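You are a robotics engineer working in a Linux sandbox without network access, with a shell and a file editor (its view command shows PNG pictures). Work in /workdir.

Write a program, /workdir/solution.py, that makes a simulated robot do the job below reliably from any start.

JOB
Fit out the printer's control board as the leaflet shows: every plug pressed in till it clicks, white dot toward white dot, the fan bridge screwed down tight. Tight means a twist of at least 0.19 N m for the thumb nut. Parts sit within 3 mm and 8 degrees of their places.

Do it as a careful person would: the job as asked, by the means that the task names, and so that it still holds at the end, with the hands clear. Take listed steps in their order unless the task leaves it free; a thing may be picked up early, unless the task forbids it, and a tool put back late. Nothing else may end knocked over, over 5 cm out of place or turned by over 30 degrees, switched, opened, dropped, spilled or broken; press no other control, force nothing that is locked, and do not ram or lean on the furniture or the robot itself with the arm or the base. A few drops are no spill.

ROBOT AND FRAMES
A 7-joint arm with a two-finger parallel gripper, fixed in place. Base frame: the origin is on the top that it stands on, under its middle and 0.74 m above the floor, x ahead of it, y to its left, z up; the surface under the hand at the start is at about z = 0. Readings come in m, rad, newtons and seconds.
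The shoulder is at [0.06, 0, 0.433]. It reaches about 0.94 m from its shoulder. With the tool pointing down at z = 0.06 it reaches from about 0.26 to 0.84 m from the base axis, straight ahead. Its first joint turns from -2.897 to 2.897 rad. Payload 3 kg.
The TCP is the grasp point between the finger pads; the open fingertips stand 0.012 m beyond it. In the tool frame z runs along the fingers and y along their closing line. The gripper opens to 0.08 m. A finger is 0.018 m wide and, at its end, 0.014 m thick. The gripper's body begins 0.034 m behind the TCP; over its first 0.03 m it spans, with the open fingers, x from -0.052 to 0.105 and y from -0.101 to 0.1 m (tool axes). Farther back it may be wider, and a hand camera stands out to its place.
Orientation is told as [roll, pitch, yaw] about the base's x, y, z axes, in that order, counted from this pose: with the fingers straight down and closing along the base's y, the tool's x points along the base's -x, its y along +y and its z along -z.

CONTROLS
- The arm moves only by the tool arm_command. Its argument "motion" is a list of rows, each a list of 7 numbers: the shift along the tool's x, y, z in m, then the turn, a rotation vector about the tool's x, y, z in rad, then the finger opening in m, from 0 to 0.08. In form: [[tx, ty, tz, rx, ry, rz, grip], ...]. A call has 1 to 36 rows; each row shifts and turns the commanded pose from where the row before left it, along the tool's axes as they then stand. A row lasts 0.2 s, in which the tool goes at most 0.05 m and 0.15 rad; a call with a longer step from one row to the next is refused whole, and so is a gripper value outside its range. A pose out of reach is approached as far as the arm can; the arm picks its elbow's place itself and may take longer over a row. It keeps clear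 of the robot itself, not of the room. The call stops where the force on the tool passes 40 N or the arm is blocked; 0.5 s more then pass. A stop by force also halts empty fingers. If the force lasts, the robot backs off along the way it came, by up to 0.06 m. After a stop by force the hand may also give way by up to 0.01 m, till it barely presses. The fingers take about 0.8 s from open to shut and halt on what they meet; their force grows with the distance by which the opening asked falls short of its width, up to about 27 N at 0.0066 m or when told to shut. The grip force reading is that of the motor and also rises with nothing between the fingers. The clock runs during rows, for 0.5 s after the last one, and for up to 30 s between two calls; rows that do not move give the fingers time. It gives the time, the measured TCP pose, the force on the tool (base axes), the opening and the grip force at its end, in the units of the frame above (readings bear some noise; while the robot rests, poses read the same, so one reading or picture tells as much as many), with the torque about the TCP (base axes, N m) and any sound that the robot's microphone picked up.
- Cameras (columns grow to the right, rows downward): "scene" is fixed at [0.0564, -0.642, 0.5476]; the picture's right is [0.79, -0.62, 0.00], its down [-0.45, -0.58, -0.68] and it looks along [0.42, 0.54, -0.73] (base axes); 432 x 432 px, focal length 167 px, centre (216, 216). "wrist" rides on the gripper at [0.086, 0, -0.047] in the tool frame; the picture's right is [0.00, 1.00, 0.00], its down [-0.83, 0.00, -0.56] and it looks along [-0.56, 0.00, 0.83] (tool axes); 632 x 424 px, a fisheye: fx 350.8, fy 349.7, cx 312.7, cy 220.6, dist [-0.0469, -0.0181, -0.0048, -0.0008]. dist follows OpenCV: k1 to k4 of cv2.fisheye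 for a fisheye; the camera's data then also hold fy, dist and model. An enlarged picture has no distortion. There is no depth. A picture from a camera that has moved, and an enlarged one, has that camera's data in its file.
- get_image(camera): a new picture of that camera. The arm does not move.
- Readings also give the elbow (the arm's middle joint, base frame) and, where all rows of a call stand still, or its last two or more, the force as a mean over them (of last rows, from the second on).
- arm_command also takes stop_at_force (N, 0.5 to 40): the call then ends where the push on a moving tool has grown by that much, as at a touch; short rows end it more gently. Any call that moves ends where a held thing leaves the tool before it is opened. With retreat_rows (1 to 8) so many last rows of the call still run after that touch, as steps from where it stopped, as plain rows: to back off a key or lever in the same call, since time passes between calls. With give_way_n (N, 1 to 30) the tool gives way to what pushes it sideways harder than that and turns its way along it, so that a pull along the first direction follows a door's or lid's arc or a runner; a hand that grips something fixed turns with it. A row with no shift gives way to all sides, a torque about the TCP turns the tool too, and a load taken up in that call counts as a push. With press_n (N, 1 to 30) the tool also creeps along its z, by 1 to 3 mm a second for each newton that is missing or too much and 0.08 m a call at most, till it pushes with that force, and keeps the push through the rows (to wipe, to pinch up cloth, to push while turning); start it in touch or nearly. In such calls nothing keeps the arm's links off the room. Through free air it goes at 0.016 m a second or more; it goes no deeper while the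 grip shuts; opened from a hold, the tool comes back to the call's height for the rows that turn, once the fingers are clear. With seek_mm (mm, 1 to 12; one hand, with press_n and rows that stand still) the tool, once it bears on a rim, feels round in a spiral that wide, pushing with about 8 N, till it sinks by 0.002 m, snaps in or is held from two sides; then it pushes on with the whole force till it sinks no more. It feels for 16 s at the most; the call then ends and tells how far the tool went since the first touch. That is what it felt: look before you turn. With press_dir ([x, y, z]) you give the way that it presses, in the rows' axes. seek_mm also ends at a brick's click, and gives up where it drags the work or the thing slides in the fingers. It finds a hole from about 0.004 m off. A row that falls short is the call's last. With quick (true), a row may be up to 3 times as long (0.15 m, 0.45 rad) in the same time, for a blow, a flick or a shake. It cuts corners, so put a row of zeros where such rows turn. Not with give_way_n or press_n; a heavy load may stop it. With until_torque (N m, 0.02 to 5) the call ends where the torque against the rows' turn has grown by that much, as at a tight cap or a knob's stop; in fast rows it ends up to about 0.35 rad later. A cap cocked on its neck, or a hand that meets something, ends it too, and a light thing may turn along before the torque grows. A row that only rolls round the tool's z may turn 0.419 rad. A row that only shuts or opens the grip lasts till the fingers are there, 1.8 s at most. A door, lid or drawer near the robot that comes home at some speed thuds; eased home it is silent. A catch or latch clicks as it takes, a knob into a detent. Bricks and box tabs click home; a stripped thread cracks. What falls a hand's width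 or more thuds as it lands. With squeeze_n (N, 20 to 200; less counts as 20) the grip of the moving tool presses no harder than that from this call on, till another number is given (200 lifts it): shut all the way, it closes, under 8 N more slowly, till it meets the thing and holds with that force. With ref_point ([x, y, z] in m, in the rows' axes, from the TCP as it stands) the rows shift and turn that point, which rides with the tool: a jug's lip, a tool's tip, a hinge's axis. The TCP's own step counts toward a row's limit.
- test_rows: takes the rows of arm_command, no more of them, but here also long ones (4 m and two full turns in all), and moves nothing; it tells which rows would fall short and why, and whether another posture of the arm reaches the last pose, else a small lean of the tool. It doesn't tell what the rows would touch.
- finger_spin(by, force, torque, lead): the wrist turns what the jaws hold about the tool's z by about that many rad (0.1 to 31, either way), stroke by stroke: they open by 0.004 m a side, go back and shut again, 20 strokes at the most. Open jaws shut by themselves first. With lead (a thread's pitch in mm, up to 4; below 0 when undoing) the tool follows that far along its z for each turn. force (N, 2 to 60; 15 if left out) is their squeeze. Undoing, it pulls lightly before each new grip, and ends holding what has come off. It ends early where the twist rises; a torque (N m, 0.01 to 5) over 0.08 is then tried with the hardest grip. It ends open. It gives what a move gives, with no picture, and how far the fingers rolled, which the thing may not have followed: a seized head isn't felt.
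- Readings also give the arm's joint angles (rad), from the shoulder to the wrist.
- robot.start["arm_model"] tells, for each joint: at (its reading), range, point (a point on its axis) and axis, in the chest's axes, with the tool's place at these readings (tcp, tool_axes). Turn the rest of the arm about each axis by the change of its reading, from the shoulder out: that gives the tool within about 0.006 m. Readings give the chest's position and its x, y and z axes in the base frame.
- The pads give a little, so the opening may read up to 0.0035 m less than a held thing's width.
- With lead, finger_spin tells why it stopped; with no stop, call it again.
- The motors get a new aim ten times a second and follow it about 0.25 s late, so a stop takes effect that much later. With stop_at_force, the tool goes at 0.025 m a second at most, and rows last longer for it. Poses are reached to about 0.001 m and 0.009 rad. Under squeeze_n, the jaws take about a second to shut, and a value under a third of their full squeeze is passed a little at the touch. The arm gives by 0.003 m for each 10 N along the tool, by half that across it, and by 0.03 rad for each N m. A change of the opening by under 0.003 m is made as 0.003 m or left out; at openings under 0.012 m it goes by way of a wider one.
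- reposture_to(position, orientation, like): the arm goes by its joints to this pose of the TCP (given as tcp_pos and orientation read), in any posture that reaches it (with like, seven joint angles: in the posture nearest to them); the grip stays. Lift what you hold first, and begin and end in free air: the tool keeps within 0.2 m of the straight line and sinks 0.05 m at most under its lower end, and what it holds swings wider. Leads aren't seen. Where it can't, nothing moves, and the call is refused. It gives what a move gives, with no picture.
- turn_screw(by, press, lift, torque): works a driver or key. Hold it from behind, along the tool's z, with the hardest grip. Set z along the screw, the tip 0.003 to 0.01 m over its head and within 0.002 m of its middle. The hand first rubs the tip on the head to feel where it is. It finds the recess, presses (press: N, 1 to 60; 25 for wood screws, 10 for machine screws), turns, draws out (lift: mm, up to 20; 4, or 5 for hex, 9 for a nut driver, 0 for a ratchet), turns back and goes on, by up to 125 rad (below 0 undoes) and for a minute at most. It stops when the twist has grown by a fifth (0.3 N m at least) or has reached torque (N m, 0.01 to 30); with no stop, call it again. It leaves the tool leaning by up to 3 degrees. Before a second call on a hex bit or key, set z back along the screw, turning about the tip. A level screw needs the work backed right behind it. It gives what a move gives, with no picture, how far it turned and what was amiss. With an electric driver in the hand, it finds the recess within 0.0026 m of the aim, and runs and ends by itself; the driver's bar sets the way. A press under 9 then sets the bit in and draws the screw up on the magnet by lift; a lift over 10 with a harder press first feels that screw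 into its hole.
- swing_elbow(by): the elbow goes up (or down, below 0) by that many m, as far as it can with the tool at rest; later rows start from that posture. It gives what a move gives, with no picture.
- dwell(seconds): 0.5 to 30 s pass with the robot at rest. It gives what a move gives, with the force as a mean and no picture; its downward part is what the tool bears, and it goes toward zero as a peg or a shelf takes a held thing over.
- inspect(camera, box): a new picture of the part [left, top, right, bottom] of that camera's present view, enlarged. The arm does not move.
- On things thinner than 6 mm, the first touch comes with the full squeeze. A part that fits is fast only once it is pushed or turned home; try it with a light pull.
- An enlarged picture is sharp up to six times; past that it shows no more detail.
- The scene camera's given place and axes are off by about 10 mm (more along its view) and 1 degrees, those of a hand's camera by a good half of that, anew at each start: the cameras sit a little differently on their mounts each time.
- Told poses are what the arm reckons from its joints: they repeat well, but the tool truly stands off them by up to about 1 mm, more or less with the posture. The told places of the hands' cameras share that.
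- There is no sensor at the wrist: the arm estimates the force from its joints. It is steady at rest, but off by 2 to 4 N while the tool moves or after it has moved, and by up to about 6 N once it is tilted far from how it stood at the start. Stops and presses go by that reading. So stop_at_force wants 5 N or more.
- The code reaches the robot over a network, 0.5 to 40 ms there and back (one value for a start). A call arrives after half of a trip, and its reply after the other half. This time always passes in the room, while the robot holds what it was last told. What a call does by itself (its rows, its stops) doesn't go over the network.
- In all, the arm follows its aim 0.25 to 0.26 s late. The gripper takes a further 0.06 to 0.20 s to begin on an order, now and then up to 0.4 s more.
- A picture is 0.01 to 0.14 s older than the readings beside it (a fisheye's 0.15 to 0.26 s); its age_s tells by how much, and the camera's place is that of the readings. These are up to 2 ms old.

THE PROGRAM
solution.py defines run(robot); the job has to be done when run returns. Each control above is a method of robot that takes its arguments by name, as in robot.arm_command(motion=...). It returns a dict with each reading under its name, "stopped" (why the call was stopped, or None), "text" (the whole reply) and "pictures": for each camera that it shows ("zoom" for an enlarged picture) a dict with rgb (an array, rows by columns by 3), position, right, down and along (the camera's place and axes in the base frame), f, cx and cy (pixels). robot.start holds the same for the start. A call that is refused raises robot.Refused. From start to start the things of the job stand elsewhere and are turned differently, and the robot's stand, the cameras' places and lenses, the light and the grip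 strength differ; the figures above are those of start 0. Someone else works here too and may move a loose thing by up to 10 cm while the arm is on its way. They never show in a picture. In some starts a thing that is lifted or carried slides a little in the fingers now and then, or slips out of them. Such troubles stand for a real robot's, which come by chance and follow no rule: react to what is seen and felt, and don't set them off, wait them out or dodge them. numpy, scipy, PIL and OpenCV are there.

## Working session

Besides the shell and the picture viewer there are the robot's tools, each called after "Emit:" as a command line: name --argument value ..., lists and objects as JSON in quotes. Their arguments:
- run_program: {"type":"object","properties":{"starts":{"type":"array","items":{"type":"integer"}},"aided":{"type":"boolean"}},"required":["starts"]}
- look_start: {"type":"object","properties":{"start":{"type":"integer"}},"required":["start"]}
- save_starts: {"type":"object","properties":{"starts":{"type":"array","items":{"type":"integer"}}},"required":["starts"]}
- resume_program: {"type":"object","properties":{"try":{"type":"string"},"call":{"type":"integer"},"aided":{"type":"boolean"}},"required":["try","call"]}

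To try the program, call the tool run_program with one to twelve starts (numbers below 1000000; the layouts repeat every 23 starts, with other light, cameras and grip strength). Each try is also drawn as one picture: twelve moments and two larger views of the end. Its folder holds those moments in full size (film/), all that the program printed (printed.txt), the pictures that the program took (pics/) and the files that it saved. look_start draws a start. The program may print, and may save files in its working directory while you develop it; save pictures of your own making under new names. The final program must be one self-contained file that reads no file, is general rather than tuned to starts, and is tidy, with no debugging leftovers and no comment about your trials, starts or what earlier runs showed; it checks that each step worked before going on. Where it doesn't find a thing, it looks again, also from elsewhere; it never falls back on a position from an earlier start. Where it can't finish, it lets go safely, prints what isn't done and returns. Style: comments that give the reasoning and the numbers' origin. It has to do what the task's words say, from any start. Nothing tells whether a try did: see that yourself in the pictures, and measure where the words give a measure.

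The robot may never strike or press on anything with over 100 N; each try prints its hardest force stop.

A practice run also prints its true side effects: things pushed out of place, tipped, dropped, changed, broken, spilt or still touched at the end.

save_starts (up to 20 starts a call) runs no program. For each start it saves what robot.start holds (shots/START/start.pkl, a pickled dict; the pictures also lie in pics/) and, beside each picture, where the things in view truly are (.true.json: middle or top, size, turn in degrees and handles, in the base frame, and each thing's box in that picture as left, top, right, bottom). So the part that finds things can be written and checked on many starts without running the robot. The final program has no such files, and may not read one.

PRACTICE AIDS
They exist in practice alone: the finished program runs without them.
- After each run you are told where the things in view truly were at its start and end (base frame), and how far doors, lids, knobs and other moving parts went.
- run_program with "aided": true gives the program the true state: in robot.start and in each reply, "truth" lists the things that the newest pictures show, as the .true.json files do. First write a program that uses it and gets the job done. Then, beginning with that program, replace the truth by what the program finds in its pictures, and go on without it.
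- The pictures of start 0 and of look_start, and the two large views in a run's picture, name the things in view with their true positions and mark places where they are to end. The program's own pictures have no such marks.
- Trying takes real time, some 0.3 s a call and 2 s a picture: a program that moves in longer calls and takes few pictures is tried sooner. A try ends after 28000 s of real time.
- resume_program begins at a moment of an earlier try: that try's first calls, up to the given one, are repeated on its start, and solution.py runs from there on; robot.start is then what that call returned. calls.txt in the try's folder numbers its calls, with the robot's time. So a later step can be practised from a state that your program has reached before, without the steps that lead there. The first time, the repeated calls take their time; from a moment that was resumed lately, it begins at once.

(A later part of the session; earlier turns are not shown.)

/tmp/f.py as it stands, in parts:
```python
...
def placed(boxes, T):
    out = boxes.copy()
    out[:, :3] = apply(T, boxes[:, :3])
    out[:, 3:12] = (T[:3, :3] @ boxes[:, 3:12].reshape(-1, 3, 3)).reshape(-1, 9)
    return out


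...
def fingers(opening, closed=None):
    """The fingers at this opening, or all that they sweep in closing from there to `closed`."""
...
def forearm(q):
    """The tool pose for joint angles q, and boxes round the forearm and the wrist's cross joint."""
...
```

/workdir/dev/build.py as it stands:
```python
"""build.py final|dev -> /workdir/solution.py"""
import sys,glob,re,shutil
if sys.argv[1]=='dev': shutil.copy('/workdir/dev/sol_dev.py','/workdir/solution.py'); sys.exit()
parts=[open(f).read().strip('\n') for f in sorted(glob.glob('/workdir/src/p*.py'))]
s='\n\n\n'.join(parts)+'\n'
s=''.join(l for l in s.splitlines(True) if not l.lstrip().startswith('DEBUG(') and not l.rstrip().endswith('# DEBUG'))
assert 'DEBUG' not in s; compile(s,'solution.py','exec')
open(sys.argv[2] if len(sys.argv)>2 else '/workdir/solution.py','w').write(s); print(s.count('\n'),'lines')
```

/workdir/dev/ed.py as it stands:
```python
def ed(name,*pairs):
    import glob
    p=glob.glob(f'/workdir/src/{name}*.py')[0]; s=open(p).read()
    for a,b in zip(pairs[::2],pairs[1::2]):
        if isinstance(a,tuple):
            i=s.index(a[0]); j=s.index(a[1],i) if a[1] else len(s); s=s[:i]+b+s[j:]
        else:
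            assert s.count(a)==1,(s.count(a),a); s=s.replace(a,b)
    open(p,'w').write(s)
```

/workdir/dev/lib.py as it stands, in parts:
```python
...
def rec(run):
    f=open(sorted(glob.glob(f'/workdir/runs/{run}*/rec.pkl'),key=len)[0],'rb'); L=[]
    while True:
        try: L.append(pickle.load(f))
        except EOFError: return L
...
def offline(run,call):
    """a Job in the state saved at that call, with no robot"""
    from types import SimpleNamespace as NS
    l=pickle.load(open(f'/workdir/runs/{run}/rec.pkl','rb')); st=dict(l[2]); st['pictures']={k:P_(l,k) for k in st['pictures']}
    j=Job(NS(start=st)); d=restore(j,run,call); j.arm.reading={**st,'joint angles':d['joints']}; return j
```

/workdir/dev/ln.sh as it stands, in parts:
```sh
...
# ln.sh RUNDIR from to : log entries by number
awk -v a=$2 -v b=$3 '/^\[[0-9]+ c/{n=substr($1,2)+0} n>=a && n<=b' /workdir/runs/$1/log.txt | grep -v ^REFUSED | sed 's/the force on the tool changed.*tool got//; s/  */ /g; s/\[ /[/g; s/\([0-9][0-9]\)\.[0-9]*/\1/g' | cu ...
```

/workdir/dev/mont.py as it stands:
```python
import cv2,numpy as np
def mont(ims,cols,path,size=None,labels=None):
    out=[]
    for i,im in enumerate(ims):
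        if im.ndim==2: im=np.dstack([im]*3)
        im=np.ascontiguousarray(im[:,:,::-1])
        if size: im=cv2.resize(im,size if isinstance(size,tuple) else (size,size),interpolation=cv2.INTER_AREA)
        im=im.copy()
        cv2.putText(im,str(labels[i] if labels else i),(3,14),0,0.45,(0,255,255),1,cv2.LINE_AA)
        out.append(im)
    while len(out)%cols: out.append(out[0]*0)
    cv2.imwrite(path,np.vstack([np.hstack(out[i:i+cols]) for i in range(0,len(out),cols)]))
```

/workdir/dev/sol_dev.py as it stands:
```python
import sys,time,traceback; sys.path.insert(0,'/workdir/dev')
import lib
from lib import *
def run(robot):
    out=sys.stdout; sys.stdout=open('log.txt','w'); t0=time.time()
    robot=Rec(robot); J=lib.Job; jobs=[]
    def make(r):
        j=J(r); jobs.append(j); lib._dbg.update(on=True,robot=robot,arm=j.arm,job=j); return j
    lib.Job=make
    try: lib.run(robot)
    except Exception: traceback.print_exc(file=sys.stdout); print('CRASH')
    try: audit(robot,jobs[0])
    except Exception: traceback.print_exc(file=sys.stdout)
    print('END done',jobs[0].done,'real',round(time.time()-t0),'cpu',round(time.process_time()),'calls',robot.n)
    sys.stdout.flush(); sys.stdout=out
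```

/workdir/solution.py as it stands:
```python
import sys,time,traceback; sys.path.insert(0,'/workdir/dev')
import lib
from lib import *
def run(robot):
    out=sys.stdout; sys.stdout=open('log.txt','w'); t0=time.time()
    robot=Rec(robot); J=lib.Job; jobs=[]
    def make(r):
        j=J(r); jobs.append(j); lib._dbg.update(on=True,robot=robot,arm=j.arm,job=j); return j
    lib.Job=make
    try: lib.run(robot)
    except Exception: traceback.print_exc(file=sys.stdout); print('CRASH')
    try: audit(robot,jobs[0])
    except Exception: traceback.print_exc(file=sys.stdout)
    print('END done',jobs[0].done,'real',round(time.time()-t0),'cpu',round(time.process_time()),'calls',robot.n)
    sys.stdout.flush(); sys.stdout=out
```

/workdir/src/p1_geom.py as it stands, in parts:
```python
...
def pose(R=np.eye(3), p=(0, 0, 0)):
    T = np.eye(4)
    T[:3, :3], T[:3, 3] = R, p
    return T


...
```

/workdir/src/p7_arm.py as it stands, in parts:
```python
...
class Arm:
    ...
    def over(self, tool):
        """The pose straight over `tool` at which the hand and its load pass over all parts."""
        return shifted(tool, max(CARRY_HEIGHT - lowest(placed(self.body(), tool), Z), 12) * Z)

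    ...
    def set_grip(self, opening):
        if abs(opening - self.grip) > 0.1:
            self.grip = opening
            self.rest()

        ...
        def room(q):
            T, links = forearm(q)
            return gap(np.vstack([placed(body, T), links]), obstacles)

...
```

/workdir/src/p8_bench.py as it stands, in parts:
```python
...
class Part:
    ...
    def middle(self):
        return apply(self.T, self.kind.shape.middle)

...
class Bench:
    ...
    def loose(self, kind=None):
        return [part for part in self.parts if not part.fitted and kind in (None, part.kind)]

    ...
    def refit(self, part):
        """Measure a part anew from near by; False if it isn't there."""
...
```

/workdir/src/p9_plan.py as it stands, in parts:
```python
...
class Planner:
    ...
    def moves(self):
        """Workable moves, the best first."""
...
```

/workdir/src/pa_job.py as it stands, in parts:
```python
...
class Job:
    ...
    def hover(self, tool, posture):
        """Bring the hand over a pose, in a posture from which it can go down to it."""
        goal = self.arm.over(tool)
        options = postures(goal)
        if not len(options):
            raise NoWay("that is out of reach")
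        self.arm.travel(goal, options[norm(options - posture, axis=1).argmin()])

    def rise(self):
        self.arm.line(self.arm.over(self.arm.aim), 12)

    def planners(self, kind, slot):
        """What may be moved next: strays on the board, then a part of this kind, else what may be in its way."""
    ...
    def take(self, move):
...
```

```bash
cd /workdir/dev && cat > t_self.py <<'EOF'
from lib import *
np.set_printoptions(precision=1,suppress=True,linewidth=200)
L=rec('024_start14')
for i in (386,392,398,404,446):
    n,kw,r=L[i]; q=np.array(r['joint angles']); T,links=forearm(q)
    print(i,n,r['stopped'],r['text'][:260].replace('\n',' | ') if i==386 else '')
    body=np.vstack([HAND,fingers(60)])
    print(T[:3,3],[[round(gap(placed(b[None],T),s[None],99),1) for b in body] for s in STAND[[0,2,3]]])
# least gaps over all successful readings
import glob
best=[]
for f in sorted(glob.glob('/workdir/runs/0[12][1249]_start*/rec.pkl')):
    run=f.split('/')[-2]
    for i,(n,kw,r) in enumerate(rec(run)):
        if 'joint angles' in r and norm(r['tcp_pos'][:2])<0.36:
            T,links=forearm(np.array(r['joint angles'])); body=np.vstack([HAND,fingers(r['width']*1000)])
            g=[gap(placed(b[None],T),STAND[:1],99) for b in body]
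            best.append((min(g),int(np.argmin(g)),run,i,n,T[:3,3].round().tolist(),T[2,:3].round(2).tolist()))
seen={}
for b in sorted(best):
    if seen.setdefault((b[2],b[1]),0)<1 and b[0]<30: print(b)
    seen[b[2],b[1]]+=1
EOF
python t_self.py; grep -h REFUSED ../runs/024_start6/log.txt | sed 's/\(\.[0-9][0-9][0-9]\)[0-9]*/\1/g' | cut -c1-300
```

```text
386 arm_command None t: 565.3 | tcp_pos: [0.1885, 0.0464, 0.082] | orientation: [0.037, 0.78, 0.272] | contact_force: [-0.6, 0.1, -0.8] | wrist_torque: [-0.2, -0.01, -0.13] | width: 0.0602 | finger_force: 0.1 | joint angles: [0.588, 0.456, -0.18, 2.878, 0.349, 0.625, -0.232] | elbow: [0.244, 0.10
[187.5  46.1  81.9] [[np.float64(26.1), np.float64(43.7), np.float64(66.2), np.float64(79.1), np.float64(75.0), np.float64(74.5), np.float64(95.7), 99, np.float64(29.0), np.float64(10.9), np.float64(42.1), np.float64(22.5), np.float64(49.0), np.float64(27.9)], [np.float64(67.0), np.float64(76.1), np.float64(88.1), 99, np.float64(25.2), np.float64(46.9), 99, 99, np.float64(46.3), np.float64(51.8), np.float64(58.1), np.float64(62.0), np.float64(65.2), np.float64(68.9)], [np.float64(67.0), np.float64(76.1), np.float64(88.1), 99, np.float64(25.2), np.float64(45.6), 99, 99, np.float64(45.0), np.float64(44.6), np.float64(58.1), np.float64(58.1), np.float64(65.2), np.float64(65.2)]]
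392 arm_command None 
[177.4  50.1  94.1] [[np.float64(27.3), np.float64(44.8), np.float64(67.3), np.float64(67.7), np.float64(86.8), np.float64(77.2), np.float64(96.9), 99, np.float64(21.0), np.float64(-2.0), np.float64(34.9), np.float64(12.5), np.float64(42.1), np.float64(21.3)], [np.float64(61.1), np.float64(71.0), np.float64(83.9), 99, np.float64(23.8), np.float64(46.8), 99, 99, np.float64(37.0), np.float64(41.0), np.float64(50.9), np.float64(53.4), np.float64(58.3), np.float64(61.2)], [np.float64(61.1), np.float64(71.0), np.float64(83.9), 99, np.float64(22.4), np.float64(43.0), 99, 99, np.float64(37.0), np.float64(36.8), np.float64(50.9), np.float64(50.9), np.float64(58.3), np.float64(58.3)]]
398 arm_command None 
[177.6  54.3  95.5] [[np.float64(28.1), np.float64(45.6), np.float64(68.1), np.float64(67.3), np.float64(88.0), np.float64(78.5), np.float64(97.7), 99, np.float64(22.1), np.float64(-2.6), np.float64(36.0), np.float64(13.6), np.float64(43.2), np.float64(22.4)], [np.float64(63.0), np.float64(72.9), np.float64(85.8), 99, np.float64(25.8), np.float64(48.9), 99, 99, np.float64(38.7), np.float64(42.7), np.float64(52.8), np.float64(55.3), np.float64(60.2), np.float64(63.2)], [np.float64(63.0), np.float64(72.9), np.float64(85.8), 99, np.float64(24.2), np.float64(44.9), 99, 99, np.float64(38.7), np.float64(38.7), np.float64(52.8), np.float64(52.8), np.float64(60.2), np.float64(60.2)]]
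404 arm_command None 
[177.7  57.   96.5] [[np.float64(28.7), np.float64(46.3), np.float64(68.7), np.float64(67.3), np.float64(89.2), np.float64(79.4), np.float64(98.4), 99, np.float64(22.4), np.float64(-2.8), np.float64(36.4), np.float64(14.4), np.float64(43.7), np.float64(23.2)], [np.float64(64.2), np.float64(74.2), np.float64(87.3), 99, np.float64(27.8), np.float64(50.8), 99, 99, np.float64(39.8), np.float64(44.2), np.float64(54.0), np.float64(56.9), np.float64(61.4), np.float64(64.9)], [np.float64(64.2), np.float64(74.2), np.float64(87.3), 99, np.float64(25.9), np.float64(46.5), 99, 99, np.float64(39.8), np.float64(39.8), np.float64(54.0), np.float64(54.0), np.float64(61.4), np.float64(61.4)]]
446 arm_command None 
[176.1  54.9  94.9] [[np.float64(27.4), np.float64(45.0), np.float64(67.5), np.float64(66.1), np.float64(87.1), np.float64(77.1), np.float64(97.0), 99, np.float64(20.3), np.float64(-3.8), np.float64(34.3), np.float64(12.5), np.float64(41.6), np.float64(21.3)], [np.float64(61.8), np.float64(71.7), np.float64(84.7), 99, np.float64(24.9), np.float64(47.9), 99, 99, np.float64(37.3), np.float64(42.2), np.float64(51.6), np.float64(54.7), np.float64(59.0), np.float64(62.5)], [np.float64(61.8), np.float64(71.7), np.float64(84.7), 99, np.float64(23.3), np.float64(43.9), 99, 99, np.float64(37.3), np.float64(37.3), np.float64(51.6), np.float64(51.6), np.float64(59.0), np.float64(59.0)]]
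(np.float64(-5.604123812187282), 9, '022_start20', 431, 'reposture_to', [179.0, 188.0, 83.0], [0.7, 0.01, -0.71])
(np.float64(-4.897650502321142), 9, '024_start20', 416, 'reposture_to', [180.0, 187.0, 84.0], [0.67, 0.0, -0.75])
(np.float64(-4.248585378573779), 9, '024_start14', 422, 'arm_command', [176.0, 56.0, 96.0], [0.74, 0.13, -0.67])
(np.float64(-1.504292632140448), 9, '022_start4', 263, 'reposture_to', [183.0, -120.0, 84.0], [-0.49, -0.01, -0.87])
(np.float64(0.8563648400136685), 4, '022_start7', 211, 'arm_command', [73.0, -225.0, 18.0], [0.23, -0.01, -0.97])
(np.float64(1.0950587701995573), 2, '024_start6', 753, 'arm_command', [249.0, 96.0, 18.0], [-0.0, -0.0, -1.0])
(np.float64(2.545128615258392), 3, '022_start4', 267, 'arm_command', [183.0, -121.0, 18.0], [-0.51, 0.0, -0.86])
(np.float64(5.941182310577972), 2, '022_start4', 610, 'arm_command', [242.0, -71.0, 28.0], [0.0, -0.0, -1.0])
(np.float64(7.747518171709103), 4, '022_start20', 434, 'arm_command', [179.0, 187.0, 18.0], [0.67, 0.01, -0.74])
(np.float64(8.440565831488783), 4, '024_start20', 419, 'arm_command', [181.0, 187.0, 18.0], [0.67, 0.0, -0.75])
(np.float64(8.921274746650568), 0, '022_start7', 205, 'reposture_to', [70.0, -238.0, 85.0], [0.79, -0.04, -0.61])
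(np.float64(10.662409065776984), 0, '024_start6', 199, 'reposture_to', [27.0, 331.0, 81.0], [0.1, -0.0, -0.99])
(np.float64(16.48706720241222), 0, '022_start4', 609, 'arm_command', [242.0, -71.0, 80.0], [0.0, -0.0, -1.0])
(np.float64(17.70279445329345), 1, '024_start6', 127, 'arm_command', [229.0, 163.0, 16.0], [-0.36, 0.01, -0.93])
(np.float64(27.166465558058206), 4, '024_start6', 216, 'reposture_to', [17.0, 329.0, 81.0], [0.05, -0.0, -1.0])
REFUSED reposture_to {'position': [0.175, 0.393, 0.096], 'orientation': [0.355, -0.150, -0.947], 'like': [2.132, 0.669, -0.447, 2.586, 0.955, -0.137, 1.742]} from [1.042, 0.23, -0.372, 2.283, 0.356, 0.939, 0.833] it found no way there; nothing moved
REFUSED reposture_to {'position': [0.175, 0.393, 0.096], 'orientation': [0.355, -0.150, -0.947], 'like': [2.132, 0.669, -0.447, 2.586, 0.955, -0.137, 1.742]} from [1.553, 0.445, -0.38, 2.438, 0.634, 0.393, 1.306] it found no way there; nothing moved
REFUSED reposture_to {'position': [0.175, 0.393, 0.096], 'orientation': [0.355, -0.150, -0.947], 'like': [2.132, 0.669, -0.447, 2.586, 0.955, -0.137, 1.742]} from [1.852, 0.56, -0.421, 2.51, 0.81, 0.131, 1.513] it found no way there; nothing moved
REFUSED reposture_to {'position': [0.018, 0.347, 0.394], 'orientation': [-0.033, 0.105, -1.012], 'like': [0.710, -0.968, 0.875, 2.719, 0.840, 1.247, 2.022]} from [0.789, -0.382, 0.782, 2.971, 1.709, 0.86, 0.974] it found no way there; nothing moved
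REFUSED reposture_to {'position': [0.018, 0.347, 0.394], 'orientation': [-0.033, 0.105, -1.012], 'like': [0.710, -0.968, 0.875, 2.719, 0.840, 1.247, 2.022]} from [0.768, -0.668, 0.813, 2.847, 1.267, 1.042, 1.503] it found no way there; nothing moved
REFUSED reposture_to {'position': [0.009, 0.357, 0.363], 'orientation': [-0.160, 0.315, -0.920], 'like': [0.739, -0.818, 0.844, 2.783, 1.053, 1.144, 1.762]} from [0.768, -0.668, 0.813, 2.847, 1.267, 1.042, 1.503] it found no way there; nothing moved
REFUSED reposture_to {'position': [0.018, 0.347, 0.394], 'orientation': [-0.033, 0.105, -1.012], 'like': [0.710, -0.968, 0.875, 2.719, 0.840, 1.247, 2.022]} from [0.778, -0.785, 0.812, 2.787, 1.026, 1.112, 1.782] it found no way there; nothing moved
REFUSED reposture_to {'position': [-0.029, 0.327, 0.085], 'orientation': [-0.001, 0.944, 2.820], 'like': [1.982, 0.637, 0.102, 2.312, -0.713, 1.129, -0.097]} from [1.491, 0.538, 0.178, 2.431, -0.794, 0.892, -0.899] it found no way there; nothing moved
REFUSED reposture_to {'position': [-0.029, 0.327, 0.085], 'orientation': [-0.001, 0.944, 2.820], 'like': [1.982, 0.637, 0.102, 2.312, -0.713, 1.129, -0.097]} from [1.682, 0.593, 0.19, 2.37, -0.787, 1.03, -0.478] it found no way there; nothing moved
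REFUSED reposture_to {'position': [-0.029, 0.327, 0.085], 'orientation': [-0.001, 0.944, 2.820], 'like': [1.982, 0.637, 0.102, 2.312, -0.713, 1.129, -0.097]} from [1.778, 0.621, 0.195, 2.339, -0.778, 1.1, -0.267] it found no way there; nothing moved
```

```bash
cd /workdir && grep -h -E "\] (enter|press|before|push|top|seek|spin) " runs/024_start6/log.txt | sed 's/the force on the tool changed.*tool got//; s/  */ /g; s/\[ /[/g' | cut -c1-190 | tail -52; cat dev/stats.py
```

```text
[83 c118] enter left=0.45 off=[0.47 0.01 0.45] force=[1.3 0.6 5.5] heard=
[84 c119] press off=[0.87 0.41 -0.75] force=[-2.1 -4.2 28.9] heard=snap stopped=None
[121 c193] enter left=-0.45 off=[0. 0.14 -0.45] force=[0.4 0. 1.9] heard=
[122 c194] press off=[-0.2 0.34 -1.55] force=[-6.2 -6.8 28.1] heard=snap stopped=None
[149 c239] enter left=0.51 off=[0.44 0.38 0.51] force=[-0.2 1.6 2.7] heard=
[150 c240] press off=[1.04 0.28 -0.79] force=[-5.5 -5.2 28.1] heard=snap stopped=None
[173 c285] enter left=1.82 off=[0.03 0.05 1.82] force=[2.8 2.5 1. ] heard=
[174 c286] press off=[0.83 -0.05 0.02] force=[-1.7 -5.5 28.3] heard=snap stopped=None
[208 c346] enter left=0.32 off=[0.79 -0.79 0.32] force=[-1.2 3.1 0.6] heard=
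[209 c347] press off=[0.39 -0.39 -0.98] force=[-9.7 -5.4 28.6] heard=snap stopped=None
[234 c388] enter left=4.81 off=[1.02 0.25 4.81] force=[0.4 3.2 0.2] heard=
[235 c389] press off=[0.92 -0.55 -0.69] force=[-0.9 1.8 3. ] heard=snap stopped=stopped in row 10: it sank and bears again, or is held from two sides; the commanded pose is now the measured 
[258 c429] enter left=5.58 off=[-0.79 0.02 5.58] force=[-1.3 1.5 0.6] heard=
[259 c430] press off=[-0.79 -0.38 2.78] force=[-0.4 2.1 -1.1] heard= stopped=stopped in row 10: it sank and bears again, or is held from two sides; the commanded pose is now the measured one
[260 c435] before green plug [333.1 260.9 24.9] up [-0.01 0.02 1. ] ratings=[1.24] off=[0.13 0.16 2.51] lean=0.97
[261 c438] push off=[0.29 0.55 2.51] force=[-2.2 3. 5.3] heard=
[262 c439] push off=[0.29 0.55 2.41] force=[-3.5 1.8 11.1] heard=
[263 c440] push off=[0.39 0.85 2.21] force=[-4.6 1.3 16.9] heard=
[264 c441] push off=[0.19 1.05 0.21] force=[-4.8 0.4 16.5] heard=snap
[265 c441] top off=[0.19 1.05 0.21] force=[-4.8 0.4 16.5] heard=snap
[295 c489] enter left=3.47 off=[0.95 -0.27 3.47] force=[0.6 1.6 1.2] heard=
[296 c490] press off=[1.05 -0.27 -0.83] force=[-0.9 2. 1.7] heard=snap stopped=stopped in row 3: the force on the tool passed its limit at 40 N (the readings are from after the stop); the co
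[324 c542] enter left=4.29 off=[0.49 -0.02 4.29] force=[-0.3 0.2 2.3] heard=
[325 c543] press off=[0.99 0.28 -1.11] force=[-1.7 -0.3 15.9] heard=snap stopped=None
[341 c565] enter left=3.36 off=[1.67 -0.13 3.36] force=[-0.4 0. 1.6] heard=
[342 c566] press off=[2.07 -0.53 -1.54] force=[1.4 1.9 8.7] heard=snap stopped=None
[376 c626] enter left=3.81 off=[-0.75 0.07 3.81] force=[-0.8 1.9 1.1] heard=
[377 c627] press off=[-1.15 -0.33 -0.39] force=[0.1 1.6 1.7] heard=snap stopped=stopped in row 10: it sank and bears again, or is held from two sides; the commanded pose is now the measured 
[393 c649] enter left=2.41 off=[-0.16 0.63 2.41] force=[0.3 0.9 0.9] heard=
[394 c650] press off=[0.14 0.63 -1.09] force=[-8.9 -4.2 28.3] heard=snap stopped=None
[410 c670] enter left=4.41 off=[0.49 -0.36 4.41] force=[-0.8 1.1 0.1] heard=
[411 c671] press off=[0.79 0.04 -1.19] force=[-8.2 -4. 29. ] heard=snap stopped=None
[427 c691] enter left=-0.78 off=[0.3 -0.36 -0.78] force=[2.8 1.7 5.4] heard=
[452 c723] enter left=-0.99 off=[0.3 0.02 -0.99] force=[0.6 -1.6 4.4] heard=
[468 c744] enter left=0.07 off=[0.54 -0.14 0.07] force=[1.4 1.9 0.1] heard=
[484 c766] enter left=0.19 off=[0.35 -0.08 0.19] force=[1.2 3.3 2.4] heard=
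[485 c784] spin stopped=the twist at the wrist rose to the torque asked for off=[0.5 -0.1 -0.42 0. -0. -0.11] rolled=0.02 heard= width=37.8
[486 c790] top off=[0.3 0.1 -0.65] force=[0.1 -0.2 0.8] heard=
[502 c809] enter left=0.79 off=[0.14 -0. 0.79] force=[-0.8 1.8 1.7] heard=
[503 c827] spin stopped=the twist at the wrist rose to the torque asked for off=[0.5 -0.57 -0.52 0. -0. -0.03] rolled=0.04 heard= width=37.9
[504 c833] top off=[-0.1 0.33 -0.35] force=[-2.7 0.7 2.9] heard=
import sys,glob,re,numpy as np
np.set_printoptions(suppress=True,linewidth=200,precision=1)
def arr(l,k):
    m=re.search(k+r'=\[([^\]]*)\]',l); return np.array(m[1].split(),float)
def val(l,k): return float(re.search(k+r'=(-?[\d.]+)',l)[1])
rows=[]; sets=[]; ch={}
for f in sorted(glob.glob(f'/workdir/runs/{sys.argv[1]}*/log.txt')):
    s=f.split('start')[1].split('/')[0]; cur=None; prev=''
    for l in open(f):
        m=re.match(r'\[(\d+) c\d+\] (\w+) (.*)',l)
        if not m: continue
        n,tag,r=m.groups()
        if tag=='plan': plan=l; kind=r.split(' purpose')[0]; pur=re.search('purpose=(\S+)',l)[1]
        if tag=='held' and prev=='grip': ch.setdefault('top' if arr(plan,'up')[2]<-.9 else 'tilt',[]).append(arr(l,'change'))
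        if tag=='set': sets.append(val(l,'left'))
        if tag=='enter': cur=[kind,f"{s}:{n} {kind[:6]} l{val(plan,'lean'):.0f} w{val(plan,'width'):.0f} enter{arr(l,'off')}{'S' if 'snap' in l else ''}"]; rows.append(cur)
        if tag in('seek','press','top'): cur[1]+=f" {tag}{arr(l,'off')}{'S' if 'snap' in l else ''}"
        if tag=='spin': cur[1]+=f" spin{val(l,'rolled'):.0f}"
        if tag=='twist': cur[1]+=' tw'+str((arr(l,'twists')*100).round().astype(int).tolist()).replace(' ','')
        prev=tag
if len(sys.argv)<3:
    for k,v in ch.items(): print(k,len(v),np.median(v,0),np.percentile(v,5,0),np.percentile(v,95,0))
    print('set left',np.percentile(sets,[0,10,50,90,100]))
for k,r in sorted(rows,key=lambda x:x[0]):
    if re.search(sys.argv[2] if len(sys.argv)>2 else 'top|seek|fuse',k+r): print(re.sub(' +',' ',r).replace('[ ','['))
```

```bash
cd /workdir/dev && cat > e3.py <<'EOF'
from ed import ed
ed('p7','''    def body(self, opening=None):
        """Boxes of all that rides with the tool."""
        return np.vstack([HAND, fingers(max(self.grip, self.width) if opening is None else opening), self.load])
''','''    def open_wide(self, *tools):
        """Open the fingers, so that the camera sees between them, as far as there is room here and at these poses."""
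        obstacles = self.obstacles()
        for opening in (WIDE, 48, 36, 24):
            if all(gap(placed(fingers(opening), T), obstacles) > 1 for T in (self.pose, *tools)):
                break
        self.set_grip(opening)

    def body(self):
        """Boxes of all that rides with the tool."""
        return np.vstack([HAND, fingers(max(self.grip, self.width)), self.load])
''',
'''SHARPEST = 6.0 ''','''WIDE = 60           # an opening through which the camera sees what is under the hand
SHARPEST = 6.0 ''',
'''        for height, depth in ((CARRY_HEIGHT, 3)''','''        if room(goal) < -3:         # more than the boxes' padding
            return None
        for height, depth in ((CARRY_HEIGHT, 3)''')
ed('p8','self.arm.grip = 60','self.arm.grip = WIDE')
ed('p9','for h in (0, 7, 15, 25)])','for h in (0, 7, 15, 25, 45, 68)])',
'cost + 3 * failures,','cost + 3 * failures ** 2,')
ed('pa','''WIDE = 60           # an opening through which the camera sees what is under the hand
''','',
'''                arm.set_grip(WIDE)
                if looks and''','''                if looks and''',
'''                with contextlib.suppress(NoWay):
                    self.hover(move.tool, move.posture)
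                    break
''','''                with contextlib.suppress(NoWay), self.trying(move):
                    arm.open_wide(arm.over(move.tool))
                    self.hover(move.tool, move.posture)
                    break
''',
'''            self.part = part
            if not self.bench.refit(part):''','''            self.part = part
            arm.open_wide()
            if not self.bench.refit(part):''',
'''    def approach(self''','''    @contextlib.contextmanager
    def trying(self, move):
        """If what is done within fails, grips like this one count for worse from then on."""
        self.bench.failed_grips.append(move.tool)
        yield
        self.bench.failed_grips.pop()

    def approach(self''',
'''        self.bench.failed_grips.append(move.tool)       # till it has worked
''','',
'''        self.rise()
        self.bench.failed_grips.pop()
''','''        self.rise()
''',
'''                self.take(move)
''','''                with self.trying(move):
                    self.take(move)
''',
'''        arm.set_grip(WIDE)
        if bench.floor_at''','''        arm.open_wide()
        if bench.floor_at''')
EOF
python e3.py; grep -n "body(" ../src/*.py | grep -v "body()" ; cat > t_off.py <<'EOF'
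from lib import *
np.set_printoptions(precision=2,suppress=True,linewidth=200)
j=offline(sys.argv[1],int(sys.argv[2])); b=j.bench; kind,place,depth=STEPS[j.done]
print(kind.name,[(p.kind.name,p.middle.round(),p.T[2,:3]) for p in b.loose(kind)])
t=time.time()
for pl in j.planners(kind,b.board@pose(p=place)):
    ms=list(itertools.islice(pl.moves(),int(sys.argv[3]) if len(sys.argv)>3 else 5))
    print(pl.part.kind.name,'aside',pl.aside,'slack',pl.slack,len(ms),round(time.time()-t,1))
    for m in ms: print('  ',m.purpose,round(m.cost,1),m.lean,round(m.width,1),round(m.opening),m.grasp[:3,3],m.tool[2,:3],m.tool[:3,3])
    if ms: break
EOF
python t_off.py 024_start14 386 8
```

```text
../src/p7_arm.py:119:    def body(self):
green plug [('green plug', array([165.,  38.,   8.]), array([ 1., -0.,  0.]))]
green plug aside False slack 0.0 1 1.6
   shift 20.3 0 24.2 40 [ 9.81  1.94 10.74] [ 0.74  0.   -0.67] [166.92  38.7   17.35]
```

```bash
cd /workdir/dev && python - <<'EOF'
from lib import *
j=offline('024_start14',386); b=j.bench; kind,place,depth=STEPS[j.done]
pl=next(j.planners(kind,b.board@pose(p=place))); m=next(pl.moves())
j.arm.rest=lambda *a,**k: None
with j.trying(m): j.arm.open_wide(j.arm.over(m.tool))
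print(j.arm.grip,len(b.failed_grips))
g=j.arm.over(m.tool); print(g[:3,3],[round(gap(placed(fingers(o),g),b.obstacles()),1) for o in (60,48,40,36,24)])
EOF
cd .. && python dev/build.py final /tmp/final.py && python dev/build.py dev
```

```text
24 0
[166.92  38.7   83.14] [np.float64(0.6), np.float64(0.6), np.float64(0.6), np.float64(0.6), np.float64(0.6)]
2241 lines
```

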